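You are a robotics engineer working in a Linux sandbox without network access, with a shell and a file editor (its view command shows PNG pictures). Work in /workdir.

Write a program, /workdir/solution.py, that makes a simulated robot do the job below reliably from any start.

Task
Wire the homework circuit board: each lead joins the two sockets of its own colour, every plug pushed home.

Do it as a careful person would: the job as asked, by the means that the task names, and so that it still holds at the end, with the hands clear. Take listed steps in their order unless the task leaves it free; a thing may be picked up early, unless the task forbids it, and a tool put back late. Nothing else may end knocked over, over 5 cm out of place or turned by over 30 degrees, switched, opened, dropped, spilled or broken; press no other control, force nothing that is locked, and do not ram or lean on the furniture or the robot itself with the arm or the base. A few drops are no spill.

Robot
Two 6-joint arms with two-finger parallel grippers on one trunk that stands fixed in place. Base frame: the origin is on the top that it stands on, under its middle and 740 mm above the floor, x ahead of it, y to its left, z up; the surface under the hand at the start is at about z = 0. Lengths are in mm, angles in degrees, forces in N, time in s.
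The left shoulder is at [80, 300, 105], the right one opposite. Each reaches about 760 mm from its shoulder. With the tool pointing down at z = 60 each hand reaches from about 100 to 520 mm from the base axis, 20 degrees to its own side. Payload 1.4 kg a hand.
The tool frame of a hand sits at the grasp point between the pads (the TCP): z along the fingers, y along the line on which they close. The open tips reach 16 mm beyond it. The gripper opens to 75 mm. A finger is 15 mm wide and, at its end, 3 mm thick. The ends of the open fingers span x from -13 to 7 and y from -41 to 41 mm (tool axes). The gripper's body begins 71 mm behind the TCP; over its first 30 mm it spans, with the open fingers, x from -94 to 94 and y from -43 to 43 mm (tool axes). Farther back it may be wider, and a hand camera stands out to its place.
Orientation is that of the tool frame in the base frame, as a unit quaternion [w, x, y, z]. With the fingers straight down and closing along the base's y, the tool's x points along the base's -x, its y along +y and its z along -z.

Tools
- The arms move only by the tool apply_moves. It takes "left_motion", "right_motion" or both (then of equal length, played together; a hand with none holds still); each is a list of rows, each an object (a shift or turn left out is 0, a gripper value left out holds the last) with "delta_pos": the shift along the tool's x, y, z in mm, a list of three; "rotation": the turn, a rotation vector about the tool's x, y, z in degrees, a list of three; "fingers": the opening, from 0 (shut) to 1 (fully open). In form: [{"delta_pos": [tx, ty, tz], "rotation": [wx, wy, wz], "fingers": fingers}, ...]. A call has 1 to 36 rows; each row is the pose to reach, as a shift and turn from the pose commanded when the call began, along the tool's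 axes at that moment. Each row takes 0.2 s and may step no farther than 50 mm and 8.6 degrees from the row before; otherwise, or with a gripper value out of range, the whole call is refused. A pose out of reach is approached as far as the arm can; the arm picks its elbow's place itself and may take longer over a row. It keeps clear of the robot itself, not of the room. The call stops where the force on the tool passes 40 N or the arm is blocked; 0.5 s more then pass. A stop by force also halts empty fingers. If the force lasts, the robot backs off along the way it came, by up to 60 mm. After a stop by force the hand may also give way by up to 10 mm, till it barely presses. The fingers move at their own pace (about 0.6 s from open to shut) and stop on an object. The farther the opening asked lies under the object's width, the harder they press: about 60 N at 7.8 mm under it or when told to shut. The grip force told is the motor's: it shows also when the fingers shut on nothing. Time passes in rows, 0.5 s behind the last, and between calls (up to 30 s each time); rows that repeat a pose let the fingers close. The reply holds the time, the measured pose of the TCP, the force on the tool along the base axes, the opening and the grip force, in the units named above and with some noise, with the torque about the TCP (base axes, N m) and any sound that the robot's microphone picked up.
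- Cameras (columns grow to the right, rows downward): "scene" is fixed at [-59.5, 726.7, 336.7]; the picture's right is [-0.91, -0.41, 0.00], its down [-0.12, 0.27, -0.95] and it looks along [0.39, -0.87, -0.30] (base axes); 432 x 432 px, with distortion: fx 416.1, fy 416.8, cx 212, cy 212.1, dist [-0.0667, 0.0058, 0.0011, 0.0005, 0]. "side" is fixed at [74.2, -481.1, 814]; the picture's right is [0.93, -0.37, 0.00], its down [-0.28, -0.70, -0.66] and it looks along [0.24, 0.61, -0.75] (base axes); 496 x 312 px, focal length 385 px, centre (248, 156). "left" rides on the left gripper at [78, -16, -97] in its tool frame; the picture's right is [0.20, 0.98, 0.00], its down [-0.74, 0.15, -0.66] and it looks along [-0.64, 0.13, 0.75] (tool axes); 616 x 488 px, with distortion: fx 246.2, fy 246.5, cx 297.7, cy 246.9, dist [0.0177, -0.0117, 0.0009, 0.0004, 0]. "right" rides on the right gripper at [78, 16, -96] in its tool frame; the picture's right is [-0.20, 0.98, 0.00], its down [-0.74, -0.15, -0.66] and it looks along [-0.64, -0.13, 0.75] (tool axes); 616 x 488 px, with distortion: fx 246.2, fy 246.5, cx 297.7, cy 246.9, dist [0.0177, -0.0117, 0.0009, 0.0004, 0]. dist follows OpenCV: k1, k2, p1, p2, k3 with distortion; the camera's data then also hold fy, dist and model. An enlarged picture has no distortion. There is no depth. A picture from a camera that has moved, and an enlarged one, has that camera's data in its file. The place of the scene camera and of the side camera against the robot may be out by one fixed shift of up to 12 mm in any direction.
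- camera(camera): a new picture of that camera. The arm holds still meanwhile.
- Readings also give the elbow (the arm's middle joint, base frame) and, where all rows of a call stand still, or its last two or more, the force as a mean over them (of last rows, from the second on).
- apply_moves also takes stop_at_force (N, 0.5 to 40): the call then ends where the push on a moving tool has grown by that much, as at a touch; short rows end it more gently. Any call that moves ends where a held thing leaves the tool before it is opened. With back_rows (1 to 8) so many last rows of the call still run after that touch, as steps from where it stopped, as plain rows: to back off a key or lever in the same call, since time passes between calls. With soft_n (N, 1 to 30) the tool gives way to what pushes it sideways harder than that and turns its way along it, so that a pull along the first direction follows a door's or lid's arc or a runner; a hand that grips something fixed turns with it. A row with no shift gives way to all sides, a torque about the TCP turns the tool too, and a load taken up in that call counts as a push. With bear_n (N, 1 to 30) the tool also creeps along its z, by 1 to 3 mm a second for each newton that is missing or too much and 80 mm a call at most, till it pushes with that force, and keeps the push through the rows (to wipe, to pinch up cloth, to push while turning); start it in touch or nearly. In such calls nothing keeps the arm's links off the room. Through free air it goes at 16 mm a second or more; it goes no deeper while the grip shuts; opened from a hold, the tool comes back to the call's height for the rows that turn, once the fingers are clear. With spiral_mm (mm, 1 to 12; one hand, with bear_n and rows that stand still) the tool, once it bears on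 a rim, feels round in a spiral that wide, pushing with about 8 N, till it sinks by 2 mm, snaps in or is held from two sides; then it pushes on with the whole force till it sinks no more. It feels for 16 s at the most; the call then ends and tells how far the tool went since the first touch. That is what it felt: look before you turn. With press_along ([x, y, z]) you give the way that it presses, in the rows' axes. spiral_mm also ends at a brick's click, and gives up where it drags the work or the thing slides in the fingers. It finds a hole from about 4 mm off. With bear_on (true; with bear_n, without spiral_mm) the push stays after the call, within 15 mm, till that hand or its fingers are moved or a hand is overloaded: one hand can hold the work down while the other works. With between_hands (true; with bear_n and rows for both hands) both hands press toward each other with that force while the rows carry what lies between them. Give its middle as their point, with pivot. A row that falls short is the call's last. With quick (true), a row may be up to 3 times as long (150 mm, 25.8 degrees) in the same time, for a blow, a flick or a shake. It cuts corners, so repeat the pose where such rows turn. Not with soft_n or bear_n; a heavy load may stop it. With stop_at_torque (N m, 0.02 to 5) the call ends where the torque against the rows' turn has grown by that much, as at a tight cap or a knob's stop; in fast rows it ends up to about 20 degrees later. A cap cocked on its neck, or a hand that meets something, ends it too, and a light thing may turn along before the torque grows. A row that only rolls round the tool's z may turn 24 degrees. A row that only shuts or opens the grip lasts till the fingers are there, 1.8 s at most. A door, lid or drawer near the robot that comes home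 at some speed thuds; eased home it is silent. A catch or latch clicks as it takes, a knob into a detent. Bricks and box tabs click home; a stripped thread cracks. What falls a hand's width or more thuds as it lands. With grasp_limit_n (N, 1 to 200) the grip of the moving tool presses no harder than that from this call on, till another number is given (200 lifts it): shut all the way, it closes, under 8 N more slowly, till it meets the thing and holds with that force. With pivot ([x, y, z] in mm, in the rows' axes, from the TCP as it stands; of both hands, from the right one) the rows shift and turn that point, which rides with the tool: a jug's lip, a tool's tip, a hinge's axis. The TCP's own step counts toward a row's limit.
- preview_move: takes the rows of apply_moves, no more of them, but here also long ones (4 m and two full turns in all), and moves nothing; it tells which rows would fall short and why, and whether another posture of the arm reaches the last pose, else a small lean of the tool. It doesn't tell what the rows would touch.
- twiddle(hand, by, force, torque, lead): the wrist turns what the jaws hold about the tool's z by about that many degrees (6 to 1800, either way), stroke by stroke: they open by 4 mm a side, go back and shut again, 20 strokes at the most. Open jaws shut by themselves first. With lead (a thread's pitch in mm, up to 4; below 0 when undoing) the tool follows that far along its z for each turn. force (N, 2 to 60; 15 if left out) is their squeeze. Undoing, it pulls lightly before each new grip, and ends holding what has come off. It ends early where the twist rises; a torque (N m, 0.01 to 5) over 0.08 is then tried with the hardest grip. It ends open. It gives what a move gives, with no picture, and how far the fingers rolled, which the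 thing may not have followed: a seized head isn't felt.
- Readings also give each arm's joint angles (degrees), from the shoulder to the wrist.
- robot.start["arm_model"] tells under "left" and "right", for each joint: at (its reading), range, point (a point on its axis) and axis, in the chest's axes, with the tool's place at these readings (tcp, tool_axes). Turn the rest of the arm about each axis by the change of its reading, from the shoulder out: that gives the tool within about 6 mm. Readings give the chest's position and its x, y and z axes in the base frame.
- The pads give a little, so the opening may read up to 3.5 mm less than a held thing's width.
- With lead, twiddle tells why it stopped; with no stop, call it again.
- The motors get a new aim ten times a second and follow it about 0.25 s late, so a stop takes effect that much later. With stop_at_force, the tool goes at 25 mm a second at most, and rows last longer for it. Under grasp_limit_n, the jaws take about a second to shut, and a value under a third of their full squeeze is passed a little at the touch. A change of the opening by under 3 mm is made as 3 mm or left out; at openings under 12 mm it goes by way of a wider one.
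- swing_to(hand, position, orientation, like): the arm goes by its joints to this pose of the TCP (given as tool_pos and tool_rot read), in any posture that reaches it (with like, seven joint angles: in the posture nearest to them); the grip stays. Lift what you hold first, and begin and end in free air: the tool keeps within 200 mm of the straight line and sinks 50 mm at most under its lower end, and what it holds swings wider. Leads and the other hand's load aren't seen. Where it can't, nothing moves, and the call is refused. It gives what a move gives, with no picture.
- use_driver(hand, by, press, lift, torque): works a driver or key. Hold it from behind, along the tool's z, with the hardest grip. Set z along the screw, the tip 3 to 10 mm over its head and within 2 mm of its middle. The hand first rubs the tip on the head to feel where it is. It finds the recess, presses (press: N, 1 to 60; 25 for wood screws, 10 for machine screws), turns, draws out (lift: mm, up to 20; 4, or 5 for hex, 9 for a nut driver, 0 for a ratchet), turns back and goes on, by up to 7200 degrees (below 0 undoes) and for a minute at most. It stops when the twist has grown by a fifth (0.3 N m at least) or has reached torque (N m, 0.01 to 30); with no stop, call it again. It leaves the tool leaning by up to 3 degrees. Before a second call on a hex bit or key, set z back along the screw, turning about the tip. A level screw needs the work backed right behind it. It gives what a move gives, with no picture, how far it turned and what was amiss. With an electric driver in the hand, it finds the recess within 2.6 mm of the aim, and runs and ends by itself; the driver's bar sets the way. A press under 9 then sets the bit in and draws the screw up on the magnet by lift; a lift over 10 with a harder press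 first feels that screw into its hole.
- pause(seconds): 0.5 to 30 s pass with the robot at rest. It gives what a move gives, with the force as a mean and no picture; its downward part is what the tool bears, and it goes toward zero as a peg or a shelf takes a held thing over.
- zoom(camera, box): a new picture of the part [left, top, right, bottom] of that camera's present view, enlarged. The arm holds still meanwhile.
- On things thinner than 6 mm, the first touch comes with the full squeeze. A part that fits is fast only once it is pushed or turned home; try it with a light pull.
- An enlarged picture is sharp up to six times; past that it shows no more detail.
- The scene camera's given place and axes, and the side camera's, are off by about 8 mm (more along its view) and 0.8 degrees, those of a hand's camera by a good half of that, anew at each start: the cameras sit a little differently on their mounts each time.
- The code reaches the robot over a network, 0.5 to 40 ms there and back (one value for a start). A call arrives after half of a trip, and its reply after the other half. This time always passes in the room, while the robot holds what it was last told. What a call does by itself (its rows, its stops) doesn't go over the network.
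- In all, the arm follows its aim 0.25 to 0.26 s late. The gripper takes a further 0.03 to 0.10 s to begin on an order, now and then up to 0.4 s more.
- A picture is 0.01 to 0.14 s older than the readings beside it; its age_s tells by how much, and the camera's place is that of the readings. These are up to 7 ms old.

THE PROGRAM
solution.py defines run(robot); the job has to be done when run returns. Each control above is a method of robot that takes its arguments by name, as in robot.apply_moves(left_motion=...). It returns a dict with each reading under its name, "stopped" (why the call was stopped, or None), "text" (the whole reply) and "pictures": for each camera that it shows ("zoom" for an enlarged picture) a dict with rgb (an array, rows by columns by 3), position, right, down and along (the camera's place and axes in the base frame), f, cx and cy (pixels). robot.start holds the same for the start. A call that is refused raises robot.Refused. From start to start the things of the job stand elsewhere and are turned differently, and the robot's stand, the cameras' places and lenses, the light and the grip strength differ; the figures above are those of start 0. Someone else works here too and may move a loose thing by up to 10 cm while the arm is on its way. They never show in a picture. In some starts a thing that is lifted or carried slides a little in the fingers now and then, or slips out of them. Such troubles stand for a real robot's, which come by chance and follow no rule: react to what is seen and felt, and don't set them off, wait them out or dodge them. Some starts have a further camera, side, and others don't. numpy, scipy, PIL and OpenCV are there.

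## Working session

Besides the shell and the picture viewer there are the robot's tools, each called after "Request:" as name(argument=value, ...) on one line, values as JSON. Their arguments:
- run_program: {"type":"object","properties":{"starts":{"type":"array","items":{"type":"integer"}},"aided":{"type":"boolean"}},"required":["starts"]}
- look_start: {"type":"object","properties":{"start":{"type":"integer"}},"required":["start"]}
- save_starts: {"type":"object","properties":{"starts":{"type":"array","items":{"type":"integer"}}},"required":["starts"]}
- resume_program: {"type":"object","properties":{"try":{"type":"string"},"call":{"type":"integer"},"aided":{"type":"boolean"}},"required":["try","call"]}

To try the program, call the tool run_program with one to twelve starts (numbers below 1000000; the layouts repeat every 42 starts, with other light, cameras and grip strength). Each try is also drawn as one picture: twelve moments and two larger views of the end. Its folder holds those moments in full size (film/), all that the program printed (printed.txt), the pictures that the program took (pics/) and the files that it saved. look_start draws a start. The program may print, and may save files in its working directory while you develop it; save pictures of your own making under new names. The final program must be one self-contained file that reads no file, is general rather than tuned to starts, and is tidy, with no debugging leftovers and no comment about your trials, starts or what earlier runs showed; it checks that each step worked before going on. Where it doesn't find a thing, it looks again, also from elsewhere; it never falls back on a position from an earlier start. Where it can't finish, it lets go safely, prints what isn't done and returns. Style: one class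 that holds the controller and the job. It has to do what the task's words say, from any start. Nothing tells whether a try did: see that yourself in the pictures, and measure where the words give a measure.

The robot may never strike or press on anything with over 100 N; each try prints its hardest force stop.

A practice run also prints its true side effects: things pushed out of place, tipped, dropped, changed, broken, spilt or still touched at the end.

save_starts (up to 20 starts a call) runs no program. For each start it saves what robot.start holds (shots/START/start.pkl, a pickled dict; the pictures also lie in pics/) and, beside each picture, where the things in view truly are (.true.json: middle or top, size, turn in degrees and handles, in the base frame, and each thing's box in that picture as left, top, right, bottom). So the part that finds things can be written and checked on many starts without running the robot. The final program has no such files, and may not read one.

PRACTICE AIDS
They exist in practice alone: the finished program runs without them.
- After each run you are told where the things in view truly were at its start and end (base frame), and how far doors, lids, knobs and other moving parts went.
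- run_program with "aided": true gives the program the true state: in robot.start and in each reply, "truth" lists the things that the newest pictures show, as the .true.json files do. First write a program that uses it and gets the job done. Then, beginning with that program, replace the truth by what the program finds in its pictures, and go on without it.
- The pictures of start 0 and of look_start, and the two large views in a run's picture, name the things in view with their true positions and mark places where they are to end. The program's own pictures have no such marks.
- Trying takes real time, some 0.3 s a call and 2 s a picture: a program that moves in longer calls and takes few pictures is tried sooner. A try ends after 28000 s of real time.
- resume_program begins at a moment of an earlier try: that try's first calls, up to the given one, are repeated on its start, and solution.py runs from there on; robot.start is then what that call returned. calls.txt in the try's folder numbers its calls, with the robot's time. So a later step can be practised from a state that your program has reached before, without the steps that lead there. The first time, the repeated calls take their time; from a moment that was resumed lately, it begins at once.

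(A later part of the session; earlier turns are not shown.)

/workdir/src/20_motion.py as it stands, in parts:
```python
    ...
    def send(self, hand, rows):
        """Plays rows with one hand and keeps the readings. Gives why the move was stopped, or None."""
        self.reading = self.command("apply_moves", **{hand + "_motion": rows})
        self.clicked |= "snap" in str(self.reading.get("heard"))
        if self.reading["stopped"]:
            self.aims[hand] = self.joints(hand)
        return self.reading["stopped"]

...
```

Request:
run_program(starts=[30,31,32,33,34,35,36,37,38,39,40,41])

```text
start 30: the program ran to its end; ended at 1170 s after 850 calls; force stops 0; side effects: none; picture: runs/044_start30/film.png
truly, at the start (base frame, mm): yellow test lead middle [168.0, 85.0, 6.0]; yellow banana plug middle [153.0, 212.0, 6.0], turned 0.0 degrees; yellow banana plug middle [193.0, 212.0, 6.0], turned 0.0 degrees; blue test lead middle [237.0, 95.0, 5.0]; blue banana plug middle [221.0, 221.0, 6.0], turned 0.0 degrees; blue banana plug middle [261.0, 221.0, 6.0], turned 0.0 degrees; red test lead middle [339.0, -189.0, 5.0]; red banana plug middle [224.0, -207.0, 6.0], turned 90.0 degrees; red banana plug middle [224.0, -167.0, 6.0], turned 89.0 degrees; black test lead middle [311.0, 89.0, 3.0]; black banana plug middle [299.0, 208.0, 6.0], turned -1.0 degrees; black banana plug middle [341.0, 207.0, 6.0], turned -1.0 degrees; homework circuit board middle [453.0, 139.0, 62.0], turned -102.0 degrees; yellow fish t-shirt middle [426.0, 628.0, 32.0], its own corners (two of the hem, then the upper outer ends) [[408.0, 619.0, 21.0], [429.0, 613.0, 1.0], [445.0, 688.0, 1.0], [450.0, 523.0, 8.0]], the middle of its top edge [488.0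, 624.0, 1.0], 19% lying open
truly, at the end (base frame, mm): yellow test lead middle [324.0, 170.0, 39.0]; yellow banana plug middle [422.0, 292.0, 45.0], turned 79.0 degrees; yellow banana plug middle [382.0, 91.0, 45.0], turned -102.0 degrees; blue test lead middle [299.0, 164.0, 22.0]; blue banana plug middle [372.0, 51.0, 45.0], turned -101.0 degrees; blue banana plug middle [414.0, 251.0, 45.0], turned 77.0 degrees; red test lead middle [370.0, 159.0, 50.0]; red banana plug middle [390.0, 131.0, 45.0], turned -102.0 degrees; red banana plug middle [406.0, 211.0, 45.0], turned -102.0 degrees; black test lead middle [272.0, 109.0, 26.0]; black banana plug middle [398.0, 171.0, 45.0], turned -102.0 degrees; black banana plug middle [365.0, 10.0, 45.0], turned -101.0 degrees; yellow fish t-shirt middle [426.0, 628.0, 32.0], its own corners (two of the hem, then the upper outer ends) [[408.0, 619.0, 21.0], [429.0, 613.0, 1.0], [445.0, 688.0, 1.0], [450.0, 523.0, 8.0]], the middle of its top edge [488.0, 624.0, 1.0], 19% lying open; homework circuit board middle [453.0, 139.0, 62.0], turned -102.0 degrees
the blue plug cannot be pushed in as it is held
the yellow plug cannot be pushed in as it is held
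the board or the held plug keeps moving
the red plug cannot be pushed in as it is held

start 31: the program ran to its end; ended at 4516 s after 2103 calls; force stops 1, the hardest at 50 N; side effects: none; picture: runs/044_start31/film.png
truly, at the start (base frame, mm): yellow test lead middle [153.0, 99.0, 6.0]; yellow banana plug middle [150.0, 226.0, 6.0], turned -5.0 degrees; yellow banana plug middle [190.0, 222.0, 6.0], turned -6.0 degrees; blue test lead middle [237.0, 86.0, 4.0]; blue banana plug middle [221.0, 212.0, 6.0], turned 0.0 degrees; blue banana plug middle [262.0, 212.0, 6.0], turned 0.0 degrees; red test lead middle [308.0, -141.0, 5.0]; red banana plug middle [217.0, -214.0, 6.0], turned 119.0 degrees; red banana plug middle [197.0, -179.0, 6.0], turned 119.0 degrees; black test lead middle [303.0, 94.0, 4.0]; black banana plug middle [290.0, 212.0, 6.0], turned 0.0 degrees; black banana plug middle [331.0, 212.0, 6.0], turned 0.0 degrees; homework circuit board middle [442.0, 170.0, 62.0], turned -100.0 degrees; yellow fish t-shirt middle [426.0, 628.0, 32.0], its own corners (two of the hem, then the upper outer ends) [[408.0, 619.0, 21.0], [429.0, 613.0, 1.0], [445.0, 688.0, 1.0], [450.0, 523.0, 8.0]], the middle of its top edge [488.0, 624.0, 1.0], 19% lying open
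truly, at the end (base frame, mm): yellow test lead middle [281.0, 237.0, 27.0]; yellow banana plug middle [417.0, 321.0, 45.0], turned -102.0 degrees; yellow banana plug middle [375.0, 121.0, 45.0], turned -102.0 degrees; blue test lead middle [296.0, 195.0, 25.0]; blue banana plug middle [366.0, 81.0, 45.0], turned -102.0 degrees; blue banana plug middle [410.0, 281.0, 45.0], turned -102.0 degrees; red test lead middle [360.0, 196.0, 27.0]; red banana plug middle [384.0, 161.0, 45.0], turned 77.0 degrees; red banana plug middle [401.0, 241.0, 45.0], turned -103.0 degrees; black test lead middle [326.0, 168.0, 32.0]; black banana plug middle [450.0, 259.0, 91.0], turned -77.0 degrees; black banana plug middle [358.0, 41.0, 45.0], turned -101.0 degrees; yellow fish t-shirt middle [426.0, 628.0, 32.0], its own corners (two of the hem, then the upper outer ends) [[408.0, 619.0, 21.0], [429.0, 613.0, 1.0], [445.0, 688.0, 1.0], [450.0, 523.0, 8.0]], the middle of its top edge [488.0, 624.0, 1.0], 19% lying open; homework circuit board middle [447.0, 168.0, 62.0], turned -102.0 degrees
the fingers did not close on the black plug alone
no loose black plug is to be seen
no loose black plug is to be seen
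no loose black plug is to be seen
no loose black plug is to be seen
no loose black plug is to be seen
no loose black plug is to be seen
no loose black plug is to be seen
no loose black plug is to be seen
no loose black plug is to be seen
no loose black plug is to be seen
no loose black plug is to be seen
no loose black plug is to be seen
no loose black plug is to be seen
no loose black plug is to be seen
no loose black plug is to be seen
no loose black plug is to be seen
no loose black plug is to be seen
no loose black plug is to be seen
no loose black plug is to be seen
no loose black plug is to be seen
no loose black plug is to be seen
no loose black plug is to be seen
no loose black plug is to be seen
no loose black plug is to be seen
no loose black plug is to be seen
no loose black plug is to be seen
no loose black plug is to be seen
no loose black plug is to be seen
no loose black plug is to be seen
no loose black plug is to be seen
no loose black plug is to be seen
no loose black plug is to be seen
no loose black plug is to be seen
no loose black plug is to be seen
no loose black plug is to be seen
no loose black plug is to be seen
no loose black plug is to be seen
no loose black plug is to be seen
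no loose black plug is to be seen
no loose black plug is to be seen
no loose black plug is to be seen
no loose black plug is to be seen
no loose black plug is to be seen
no loose black plug is to be seen
no loose black plug is to be seen
no loose black plug is to be seen
no loose black plug is to be seen
no loose black plug is to be seen
no loose black plug is to be seen
no loose black plug is to be seen
no loose black plug is to be seen
Not done: the black plug is not home in socket 4 from the left.

start 32: the program ran to its end; ended at 1123 s after 777 calls; force stops 0; side effects: none; picture: runs/044_start32/film.png
truly, at the start (base frame, mm): yellow test lead middle [236.0, 162.0, 6.0]; yellow banana plug middle [214.0, 288.0, 6.0], turned 3.0 degrees; yellow banana plug middle [254.0, 290.0, 6.0], turned 3.0 degrees; blue test lead middle [302.0, 160.0, 5.0]; blue banana plug middle [293.0, 287.0, 6.0], turned -4.0 degrees; blue banana plug middle [335.0, 284.0, 6.0], turned -4.0 degrees; red test lead middle [333.0, -161.0, 5.0]; red banana plug middle [223.0, -201.0, 6.0], turned 101.0 degrees; red banana plug middle [216.0, -161.0, 6.0], turned 100.0 degrees; black test lead middle [374.0, 61.0, 3.0]; black banana plug middle [344.0, 176.0, 6.0], turned 7.0 degrees; black banana plug middle [385.0, 182.0, 6.0], turned 8.0 degrees; homework circuit board middle [499.0, 151.0, 62.0], turned -88.0 degrees; yellow fish t-shirt middle [476.0, 628.0, 32.0], its own corners (two of the hem, then the upper outer ends) [[458.0, 619.0, 21.0], [479.0, 613.0, 1.0], [495.0, 688.0, 1.0], [500.0, 523.0, 8.0]], the middle of its top edge [538.0, 624.0, 1.0], 19% lying open
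truly, at the end (base frame, mm): yellow test lead middle [351.0, 181.0, 23.0]; yellow banana plug middle [442.0, 88.0, 45.0], turned -88.0 degrees; yellow banana plug middle [435.0, 292.0, 45.0], turned -87.0 degrees; blue test lead middle [382.0, 111.0, 23.0]; blue banana plug middle [443.0, 47.0, 45.0], turned -88.0 degrees; blue banana plug middle [436.0, 251.0, 45.0], turned 85.0 degrees; red test lead middle [354.0, 155.0, 29.0]; red banana plug middle [441.0, 129.0, 45.0], turned -88.0 degrees; red banana plug middle [436.0, 211.0, 45.0], turned 92.0 degrees; black test lead middle [346.0, 51.0, 26.0]; black banana plug middle [439.0, 169.0, 45.0], turned -87.0 degrees; black banana plug middle [445.0, 6.0, 45.0], turned -87.0 degrees; yellow fish t-shirt middle [476.0, 628.0, 32.0], its own corners (two of the hem, then the upper outer ends) [[458.0, 619.0, 21.0], [479.0, 613.0, 1.0], [495.0, 688.0, 1.0], [500.0, 523.0, 8.0]], the middle of its top edge [538.0, 624.0, 1.0], 19% lying open; homework circuit board middle [500.0, 151.0, 62.0], turned -88.0 degrees
the black plug did not go into its socket

start 33: the program ran to its end; ended at 1032 s after 734 calls; force stops 0; side effects: none; picture: runs/044_start33/film.png
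truly, at the start (base frame, mm): yellow test lead middle [165.0, 36.0, 6.0]; yellow banana plug middle [149.0, 162.0, 6.0], turned 1.0 degrees; yellow banana plug middle [189.0, 163.0, 6.0], turned 1.0 degrees; blue test lead middle [237.0, 36.0, 5.0]; blue banana plug middle [221.0, 162.0, 6.0], turned 0.0 degrees; blue banana plug middle [261.0, 162.0, 6.0], turned 0.0 degrees; red test lead middle [278.0, -212.0, 5.0]; red banana plug middle [173.0, -264.0, 6.0], turned 107.0 degrees; red banana plug middle [162.0, -226.0, 6.0], turned 107.0 degrees; black test lead middle [314.0, 65.0, 3.0]; black banana plug middle [290.0, 182.0, 6.0], turned 5.0 degrees; black banana plug middle [332.0, 185.0, 6.0], turned 5.0 degrees; homework circuit board middle [435.0, 128.0, 62.0], turned -89.0 degrees; yellow fish t-shirt middle [426.0, 578.0, 32.0], its own corners (two of the hem, then the upper outer ends) [[408.0, 569.0, 21.0], [429.0, 563.0, 1.0], [445.0, 638.0, 1.0], [450.0, 473.0, 8.0]], the middle of its top edge [488.0, 574.0, 1.0], 19% lying open
truly, at the end (base frame, mm): yellow test lead middle [280.0, 149.0, 29.0]; yellow banana plug middle [377.0, 65.0, 45.0], turned -89.0 degrees; yellow banana plug middle [372.0, 270.0, 45.0], turned -88.0 degrees; blue test lead middle [287.0, 135.0, 25.0]; blue banana plug middle [373.0, 229.0, 45.0], turned 92.0 degrees; blue banana plug middle [378.0, 24.0, 45.0], turned -94.0 degrees; red test lead middle [262.0, 144.0, 36.0]; red banana plug middle [376.0, 106.0, 45.0], turned 91.0 degrees; red banana plug middle [374.0, 188.0, 45.0], turned -89.0 degrees; black test lead middle [274.0, 79.0, 26.0]; black banana plug middle [379.0, -17.0, 45.0], turned -89.0 degrees; black banana plug middle [375.0, 147.0,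 45.0], turned -89.0 degrees; yellow fish t-shirt middle [426.0, 578.0, 32.0], its own corners (two of the hem, then the upper outer ends) [[408.0, 569.0, 21.0], [429.0, 563.0, 1.0], [445.0, 638.0, 1.0], [450.0, 473.0, 8.0]], the middle of its top edge [488.0, 574.0, 1.0], 19% lying open; homework circuit board middle [435.0, 128.0, 62.0], turned -89.0 degrees
the black plug cannot be pushed in as it is held

start 34: the program ran to its end; ended at 1193 s after 793 calls; force stops 0; side effects: none; picture: runs/044_start34/film.png
truly, at the start (base frame, mm): yellow test lead middle [162.0, 97.0, 6.0]; yellow banana plug middle [148.0, 224.0, 6.0], turned 0.0 degrees; yellow banana plug middle [188.0, 224.0, 6.0], turned -1.0 degrees; blue test lead middle [237.0, 86.0, 4.0]; blue banana plug middle [221.0, 212.0, 6.0], turned 0.0 degrees; blue banana plug middle [262.0, 212.0, 6.0], turned 0.0 degrees; red test lead middle [281.0, -141.0, 5.0]; red banana plug middle [189.0, -214.0, 6.0], turned 120.0 degrees; red banana plug middle [170.0, -179.0, 6.0], turned 119.0 degrees; black test lead middle [303.0, 94.0, 4.0]; black banana plug middle [290.0, 212.0, 6.0], turned 0.0 degrees; black banana plug middle [331.0, 212.0, 6.0], turned 0.0 degrees; homework circuit board middle [421.0, 116.0, 62.0], turned -94.0 degrees; yellow fish t-shirt middle [426.0, 628.0, 32.0], its own corners (two of the hem, then the upper outer ends) [[408.0, 619.0, 21.0], [429.0, 613.0, 1.0], [445.0, 688.0, 1.0], [450.0, 523.0, 8.0]], the middle of its top edge [488.0, 624.0, 1.0], 19% lying open
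truly, at the end (base frame, mm): yellow test lead middle [261.0, 179.0, 28.0]; yellow banana plug middle [389.0, 266.0, 45.0], turned -97.0 degrees; yellow banana plug middle [363.0, 63.0, 45.0], turned -97.0 degrees; blue test lead middle [315.0, 102.0, 40.0]; blue banana plug middle [384.0, 225.0, 45.0], turned -96.0 degrees; blue banana plug middle [358.0, 22.0, 45.0], turned -96.0 degrees; red test lead middle [348.0, 144.0, 76.0]; red banana plug middle [367.0, 104.0, 45.0], turned 81.0 degrees; red banana plug middle [379.0, 185.0, 45.0], turned -97.0 degrees; black test lead middle [257.0, 57.0, 35.0]; black banana plug middle [374.0, 144.0, 45.0], turned -98.0 degrees; black banana plug middle [353.0, -19.0, 45.0], turned -97.0 degrees; yellow fish t-shirt middle [426.0, 628.0, 32.0], its own corners (two of the hem, then the upper outer ends) [[408.0, 619.0, 21.0], [429.0, 613.0, 1.0], [445.0, 688.0, 1.0], [450.0, 523.0, 8.0]], the middle of its top edge [488.0, 624.0, 1.0], 19% lying open; homework circuit board middle [431.0, 116.0, 62.0], turned -97.0 degrees
the red plug did not go into its socket

start 35: the program ran to its end; ended at 893 s after 655 calls; force stops 0; side effects: none; picture: runs/044_start35/film.png
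truly, at the start (base frame, mm): yellow test lead middle [212.0, 171.0, 5.0]; yellow banana plug middle [161.0, 290.0, 6.0], turned 15.0 degrees; yellow banana plug middle [200.0, 300.0, 6.0], turned 14.0 degrees; blue test lead middle [230.0, 102.0, 4.0]; blue banana plug middle [203.0, 228.0, 6.0], turned 2.0 degrees; blue banana plug middle [258.0, 228.0, 6.0], turned -2.0 degrees; red test lead middle [325.0, -71.0, 5.0]; red banana plug middle [235.0, -146.0, 6.0], turned 121.0 degrees; red banana plug middle [215.0, -112.0, 6.0], turned 121.0 degrees; black test lead middle [317.0, 121.0, 3.0]; black banana plug middle [288.0, 237.0, 6.0], turned 7.0 degrees; black banana plug middle [329.0, 242.0, 6.0], turned 7.0 degrees; homework circuit board middle [469.0, 134.0, 62.0], turned -93.0 degrees; yellow fish t-shirt middle [426.0, 628.0, 32.0], its own corners (two of the hem, then the upper outer ends) [[408.0, 619.0, 21.0], [429.0, 613.0, 1.0], [445.0, 688.0, 1.0], [450.0, 523.0, 8.0]], the middle of its top edge [488.0, 624.0, 1.0], 19% lying open
truly, at the end (base frame, mm): yellow test lead middle [294.0, 173.0, 24.0]; yellow banana plug middle [415.0, 280.0, 45.0], turned -92.0 degrees; yellow banana plug middle [406.0, 75.0, 45.0], turned -93.0 degrees; blue test lead middle [312.0, 107.0, 17.0]; blue banana plug middle [414.0, 239.0, 45.0], turned -87.0 degrees; blue banana plug middle [404.0, 34.0, 45.0], turned 81.0 degrees; red test lead middle [348.0, 142.0, 32.0]; red banana plug middle [412.0, 198.0, 45.0], turned -93.0 degrees; red banana plug middle [408.0, 116.0, 45.0], turned -95.0 degrees; black test lead middle [339.0, 58.0, 21.0]; black banana plug middle [409.0, 157.0, 45.0], turned -90.0 degrees; black banana plug middle [402.0, -7.0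, 45.0], turned 87.0 degrees; homework circuit board middle [469.0, 134.0, 62.0], turned -93.0 degrees

start 36: the program ran to its end; ended at 1067 s after 700 calls; force stops 0; side effects: none; picture: runs/044_start36/film.png
truly, at the start (base frame, mm): yellow test lead middle [250.0, 93.0, 5.0]; yellow banana plug middle [198.0, 212.0, 6.0], turned 14.0 degrees; yellow banana plug middle [239.0, 222.0, 6.0], turned 14.0 degrees; blue test lead middle [295.0, 86.0, 5.0]; blue banana plug middle [273.0, 212.0, 6.0], turned 0.0 degrees; blue banana plug middle [313.0, 212.0, 6.0], turned 0.0 degrees; red test lead middle [326.0, -165.0, 5.0]; red banana plug middle [221.0, -218.0, 6.0], turned 107.0 degrees; red banana plug middle [210.0, -179.0, 6.0], turned 107.0 degrees; black test lead middle [354.0, 92.0, 4.0]; black banana plug middle [340.0, 211.0, 6.0], turned 0.0 degrees; black banana plug middle [381.0, 211.0, 6.0], turned 0.0 degrees; homework circuit board middle [506.0, 92.0, 62.0], turned -107.0 degrees; yellow fish t-shirt middle [476.0, 628.0, 32.0], its own corners (two of the hem, then the upper outer ends) [[458.0, 619.0, 21.0], [479.0, 613.0, 1.0], [495.0, 688.0, 1.0], [500.0, 523.0, 8.0]], the middle of its top edge [538.0, 624.0, 1.0], 19% lying open
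truly, at the end (base frame, mm): yellow test lead middle [347.0, 176.0, 26.0]; yellow banana plug middle [492.0, 247.0, 45.0], turned -107.0 degrees; yellow banana plug middle [430.0, 52.0, 45.0], turned -107.0 degrees; blue test lead middle [349.0, 147.0, 24.0]; blue banana plug middle [479.0, 208.0, 45.0], turned -103.0 degrees; blue banana plug middle [418.0, 13.0, 45.0], turned 72.0 degrees; red test lead middle [353.0, 158.0, 23.0]; red banana plug middle [443.0, 91.0, 45.0], turned 73.0 degrees; red banana plug middle [467.0, 169.0, 45.0], turned -108.0 degrees; black test lead middle [374.0, 51.0, 22.0]; black banana plug middle [455.0, 130.0, 45.0], turned 71.0 degrees; black banana plug middle [406.0, -27.0, 45.0], turned 72.0 degrees; yellow fish t-shirt middle [476.0, 628.0, 32.0], its own corners (two of the hem, then the upper outer ends) [[458.0, 619.0, 21.0], [479.0, 613.0, 1.0], [495.0, 688.0, 1.0], [500.0, 523.0, 8.0]], the middle of its top edge [538.0, 624.0, 1.0], 19% lying open; homework circuit board middle [506.0, 92.0, 62.0], turned -108.0 degrees
the right hand cannot reach [457. 206.  95.]
no loose yellow plug is to be seen

start 37: the program ran to its end; ended at 1196 s after 837 calls; force stops 0; side effects: none; picture: runs/044_start37/film.png
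truly, at the start (base frame, mm): yellow test lead middle [131.0, 35.0, 5.0]; yellow banana plug middle [105.0, 162.0, 6.0], turned 0.0 degrees; yellow banana plug middle [146.0, 162.0, 6.0], turned 0.0 degrees; blue test lead middle [189.0, 36.0, 5.0]; blue banana plug middle [171.0, 162.0, 6.0], turned 0.0 degrees; blue banana plug middle [213.0, 162.0, 7.0], turned 5.0 degrees; red test lead middle [267.0, -277.0, 5.0]; red banana plug middle [150.0, -264.0, 6.0], turned 74.0 degrees; red banana plug middle [162.0, -225.0, 6.0], turned 74.0 degrees; black test lead middle [212.0, 129.0, 4.0]; black banana plug middle [251.0, 244.0, 6.0], turned -29.0 degrees; black banana plug middle [286.0, 224.0, 6.0], turned -29.0 degrees; homework circuit board middle [402.0, 39.0, 62.0], turned -94.0 degrees; yellow fish t-shirt middle [376.0, 578.0, 32.0], its own corners (two of the hem, then the upper outer ends) [[358.0, 569.0, 21.0], [379.0, 563.0, 1.0], [395.0, 638.0, 1.0], [400.0, 473.0, 8.0]], the middle of its top edge [438.0, 574.0, 1.0], 19% lying open
truly, at the end (base frame, mm): yellow test lead middle [269.0, 108.0, 27.0]; yellow banana plug middle [406.0, 192.0, 45.0], turned -102.0 degrees; yellow banana plug middle [363.0, -8.0, 45.0], turned -102.0 degrees; blue test lead middle [303.0, 52.0, 25.0]; blue banana plug middle [398.0, 152.0, 45.0], turned -102.0 degrees; blue banana plug middle [354.0, -48.0, 45.0], turned 77.0 degrees; red test lead middle [361.0, 82.0, 51.0]; red banana plug middle [370.0, 32.0, 45.0], turned -100.0 degrees; red banana plug middle [389.0, 112.0, 45.0], turned -102.0 degrees; black test lead middle [273.0, 11.0, 21.0]; black banana plug middle [345.0, -88.0, 45.0], turned -102.0 degrees; black banana plug middle [380.0,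 72.0, 45.0], turned -101.0 degrees; yellow fish t-shirt middle [376.0, 578.0, 32.0], its own corners (two of the hem, then the upper outer ends) [[358.0, 569.0, 21.0], [379.0, 563.0, 1.0], [395.0, 638.0, 1.0], [400.0, 473.0, 8.0]], the middle of its top edge [438.0, 574.0, 1.0], 19% lying open; homework circuit board middle [434.0, 39.0, 62.0], turned -102.0 degrees

start 38: the program ran to its end; ended at 1227 s after 818 calls; force stops 0; side effects: none; picture: runs/044_start38/film.png
truly, at the start (base frame, mm): yellow test lead middle [164.0, 59.0, 6.0]; yellow banana plug middle [149.0, 186.0, 6.0], turned 0.0 degrees; yellow banana plug middle [189.0, 186.0, 6.0], turned 0.0 degrees; blue test lead middle [280.0, 116.0, 4.0]; blue banana plug middle [250.0, 241.0, 6.0], turned 3.0 degrees; blue banana plug middle [291.0, 243.0, 6.0], turned 4.0 degrees; red test lead middle [328.0, -242.0, 5.0]; red banana plug middle [211.0, -234.0, 6.0], turned 77.0 degrees; red banana plug middle [221.0, -195.0, 6.0], turned 77.0 degrees; black test lead middle [300.0, 7.0, 4.0]; black banana plug middle [278.0, 124.0, 6.0], turned 4.0 degrees; black banana plug middle [320.0, 127.0, 6.0], turned 5.0 degrees; homework circuit board middle [455.0, 82.0, 62.0], turned -72.0 degrees; yellow fish t-shirt middle [426.0, 578.0, 32.0], its own corners (two of the hem, then the upper outer ends) [[408.0, 569.0, 21.0], [429.0, 563.0, 1.0], [445.0, 638.0, 1.0], [450.0, 473.0, 8.0]], the middle of its top edge [488.0, 574.0, 1.0], 19% lying open
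truly, at the end (base frame, mm): yellow test lead middle [289.0, 85.0, 26.0]; yellow banana plug middle [380.0, 213.0, 45.0], turned -77.0 degrees; yellow banana plug middle [424.0, 13.0, 45.0], turned -77.0 degrees; blue test lead middle [338.0, 98.0, 33.0]; blue banana plug middle [389.0, 173.0, 45.0], turned 102.0 degrees; blue banana plug middle [433.0, -27.0, 45.0], turned -78.0 degrees; red test lead middle [306.0, 75.0, 22.0]; red banana plug middle [416.0, 53.0, 45.0], turned 102.0 degrees; red banana plug middle [398.0, 133.0, 45.0], turned -78.0 degrees; black test lead middle [315.0, -9.0, 23.0]; black banana plug middle [407.0, 93.0, 45.0], turned -77.0 degrees; black banana plug middle [442.0, -67.0, 45.0], turned -77.0 degrees; yellow fish t-shirt middle [426.0, 578.0, 32.0], its own corners (two of the hem, then the upper outer ends) [[408.0, 569.0, 21.0], [429.0, 563.0, 1.0], [445.0, 638.0, 1.0], [450.0, 473.0, 8.0]], the middle of its top edge [488.0, 574.0, 1.0], 19% lying open; homework circuit board middle [470.0, 86.0, 62.0], turned -78.0 degrees
no hand can take a blue plug where it lies
no hand can take a blue plug where it lies
the yellow plug did not go into its socket

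start 39: the program ran to its end; ended at 1076 s after 739 calls; force stops 0; side effects: none; picture: runs/044_start39/film.png
truly, at the start (base frame, mm): yellow test lead middle [163.0, 85.0, 6.0]; yellow banana plug middle [150.0, 212.0, 6.0], turned -1.0 degrees; yellow banana plug middle [190.0, 211.0, 6.0], turned -1.0 degrees; blue test lead middle [237.0, 86.0, 5.0]; blue banana plug middle [221.0, 212.0, 6.0], turned 0.0 degrees; blue banana plug middle [261.0, 212.0, 6.0], turned 0.0 degrees; red test lead middle [259.0, -151.0, 5.0]; red banana plug middle [162.0, -216.0, 6.0], turned 115.0 degrees; red banana plug middle [145.0, -179.0, 6.0], turned 114.0 degrees; black test lead middle [310.0, 46.0, 3.0]; black banana plug middle [290.0, 164.0, 6.0], turned 3.0 degrees; black banana plug middle [332.0, 166.0, 6.0], turned 3.0 degrees; homework circuit board middle [439.0, 102.0, 62.0], turned -98.0 degrees; yellow fish t-shirt middle [426.0, 628.0, 32.0], its own corners (two of the hem, then the upper outer ends) [[408.0, 619.0, 21.0], [429.0, 613.0, 1.0], [445.0, 688.0, 1.0], [450.0, 523.0, 8.0]], the middle of its top edge [488.0, 624.0, 1.0], 19% lying open
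truly, at the end (base frame, mm): yellow test lead middle [284.0, 173.0, 27.0]; yellow banana plug middle [420.0, 255.0, 45.0], turned -101.0 degrees; yellow banana plug middle [378.0, 54.0, 45.0], turned -101.0 degrees; blue test lead middle [313.0, 109.0, 45.0]; blue banana plug middle [412.0, 215.0, 45.0], turned -101.0 degrees; blue banana plug middle [370.0, 14.0, 45.0], turned 78.0 degrees; red test lead middle [370.0, 124.0, 52.0]; red banana plug middle [387.0, 95.0, 45.0], turned -102.0 degrees; red banana plug middle [404.0, 175.0, 45.0], turned -102.0 degrees; black test lead middle [269.0, 78.0, 23.0]; black banana plug middle [395.0, 135.0, 45.0], turned -101.0 degrees; black banana plug middle [362.0, -26.0, 45.0], turned -101.0 degrees; yellow fish t-shirt middle [426.0, 628.0, 32.0], its own corners (two of the hem, then the upper outer ends) [[408.0, 619.0, 21.0], [429.0, 613.0, 1.0], [445.0, 688.0, 1.0], [450.0, 523.0, 8.0]], the middle of its top edge [488.0, 624.0, 1.0], 19% lying open; homework circuit board middle [450.0, 102.0, 62.0], turned -102.0 degrees
the blue plug did not go into its socket
the fingers did not close on the blue plug alone

start 40: the program ran to its end; ended at 927 s after 661 calls; force stops 0; side effects: none; picture: runs/044_start40/film.png
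truly, at the start (base frame, mm): yellow test lead middle [161.0, 161.0, 6.0]; yellow banana plug middle [150.0, 288.0, 6.0], turned -2.0 degrees; yellow banana plug middle [190.0, 287.0, 6.0], turned -2.0 degrees; blue test lead middle [237.0, 86.0, 4.0]; blue banana plug middle [221.0, 212.0, 6.0], turned 0.0 degrees; blue banana plug middle [263.0, 212.0, 6.0], turned 0.0 degrees; red test lead middle [330.0, -168.0, 5.0]; red banana plug middle [214.0, -183.0, 6.0], turned 88.0 degrees; red banana plug middle [216.0, -142.0, 6.0], turned 88.0 degrees; black test lead middle [297.0, 121.0, 5.0]; black banana plug middle [302.0, 240.0, 6.0], turned -8.0 degrees; black banana plug middle [341.0, 234.0, 6.0], turned -8.0 degrees; homework circuit board middle [463.0, 124.0, 62.0], turned -95.0 degrees; yellow fish t-shirt middle [426.0, 628.0, 32.0], its own corners (two of the hem, then the upper outer ends) [[408.0, 619.0, 21.0], [429.0, 613.0, 1.0], [445.0, 688.0, 1.0], [450.0, 523.0, 8.0]], the middle of its top edge [488.0, 624.0, 1.0], 19% lying open
truly, at the end (base frame, mm): yellow test lead middle [290.0, 171.0, 27.0]; yellow banana plug middle [415.0, 272.0, 45.0], turned -94.0 degrees; yellow banana plug middle [399.0, 68.0, 45.0], turned -94.0 degrees; blue test lead middle [307.0, 136.0, 26.0]; blue banana plug middle [396.0, 27.0, 45.0], turned -94.0 degrees; blue banana plug middle [412.0, 231.0, 45.0], turned 85.0 degrees; red test lead middle [300.0, 150.0, 25.0]; red banana plug middle [402.0, 109.0, 45.0], turned 85.0 degrees; red banana plug middle [408.0, 191.0, 45.0], turned -95.0 degrees; black test lead middle [304.0, 75.0, 27.0]; black banana plug middle [392.0, -14.0, 45.0], turned -94.0 degrees; black banana plug middle [404.0, 150.0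, 45.0], turned -94.0 degrees; yellow fish t-shirt middle [426.0, 628.0, 32.0], its own corners (two of the hem, then the upper outer ends) [[408.0, 619.0, 21.0], [429.0, 613.0, 1.0], [445.0, 688.0, 1.0], [450.0, 523.0, 8.0]], the middle of its top edge [488.0, 624.0, 1.0], 19% lying open; homework circuit board middle [464.0, 124.0, 62.0], turned -95.0 degrees

start 41: the program ran to its end; ended at 1041 s after 728 calls; force stops 0; side effects: none; picture: runs/044_start41/film.png
truly, at the start (base frame, mm): yellow test lead middle [213.0, 89.0, 6.0]; yellow banana plug middle [198.0, 215.0, 6.0], turned 0.0 degrees; yellow banana plug middle [239.0, 215.0, 6.0], turned 0.0 degrees; blue test lead middle [276.0, 90.0, 6.0]; blue banana plug middle [268.0, 217.0, 6.0], turned -4.0 degrees; blue banana plug middle [310.0, 214.0, 6.0], turned -4.0 degrees; red test lead middle [354.0, -128.0, 5.0]; red banana plug middle [265.0, -203.0, 6.0], turned 121.0 degrees; red banana plug middle [244.0, -169.0, 6.0], turned 121.0 degrees; black test lead middle [373.0, 92.0, 3.0]; black banana plug middle [352.0, 209.0, 6.0], turned 3.0 degrees; black banana plug middle [394.0, 212.0, 6.0], turned 4.0 degrees; homework circuit board middle [499.0, 120.0, 62.0], turned -87.0 degrees; yellow fish t-shirt middle [476.0, 628.0, 32.0], its own corners (two of the hem, then the upper outer ends) [[458.0, 619.0, 21.0], [479.0, 613.0, 1.0], [495.0, 688.0, 1.0], [500.0, 523.0, 8.0]], the middle of its top edge [538.0, 624.0, 1.0], 19% lying open
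truly, at the end (base frame, mm): yellow test lead middle [321.0, 148.0, 26.0]; yellow banana plug middle [432.0, 260.0, 45.0], turned -87.0 degrees; yellow banana plug middle [442.0, 56.0, 45.0], turned -87.0 degrees; blue test lead middle [334.0, 113.0, 26.0]; blue banana plug middle [444.0, 15.0, 45.0], turned -86.0 degrees; blue banana plug middle [434.0, 220.0, 45.0], turned 93.0 degrees; red test lead middle [349.0, 97.0, 36.0]; red banana plug middle [436.0, 179.0, 45.0], turned 93.0 degrees; red banana plug middle [440.0, 97.0, 45.0], turned -88.0 degrees; black test lead middle [344.0, 24.0, 30.0]; black banana plug middle [438.0, 138.0, 45.0], turned -87.0 degrees; black banana plug middle [446.0, -26.0, 45.0], turned -87.0 degrees; yellow fish t-shirt middle [476.0, 628.0, 32.0], its own corners (two of the hem, then the upper outer ends) [[458.0, 619.0, 21.0], [479.0, 613.0, 1.0], [495.0, 688.0, 1.0], [500.0, 523.0, 8.0]], the middle of its top edge [538.0, 624.0, 1.0], 19% lying open; homework circuit board middle [499.0, 120.0, 62.0], turned -87.0 degrees
```

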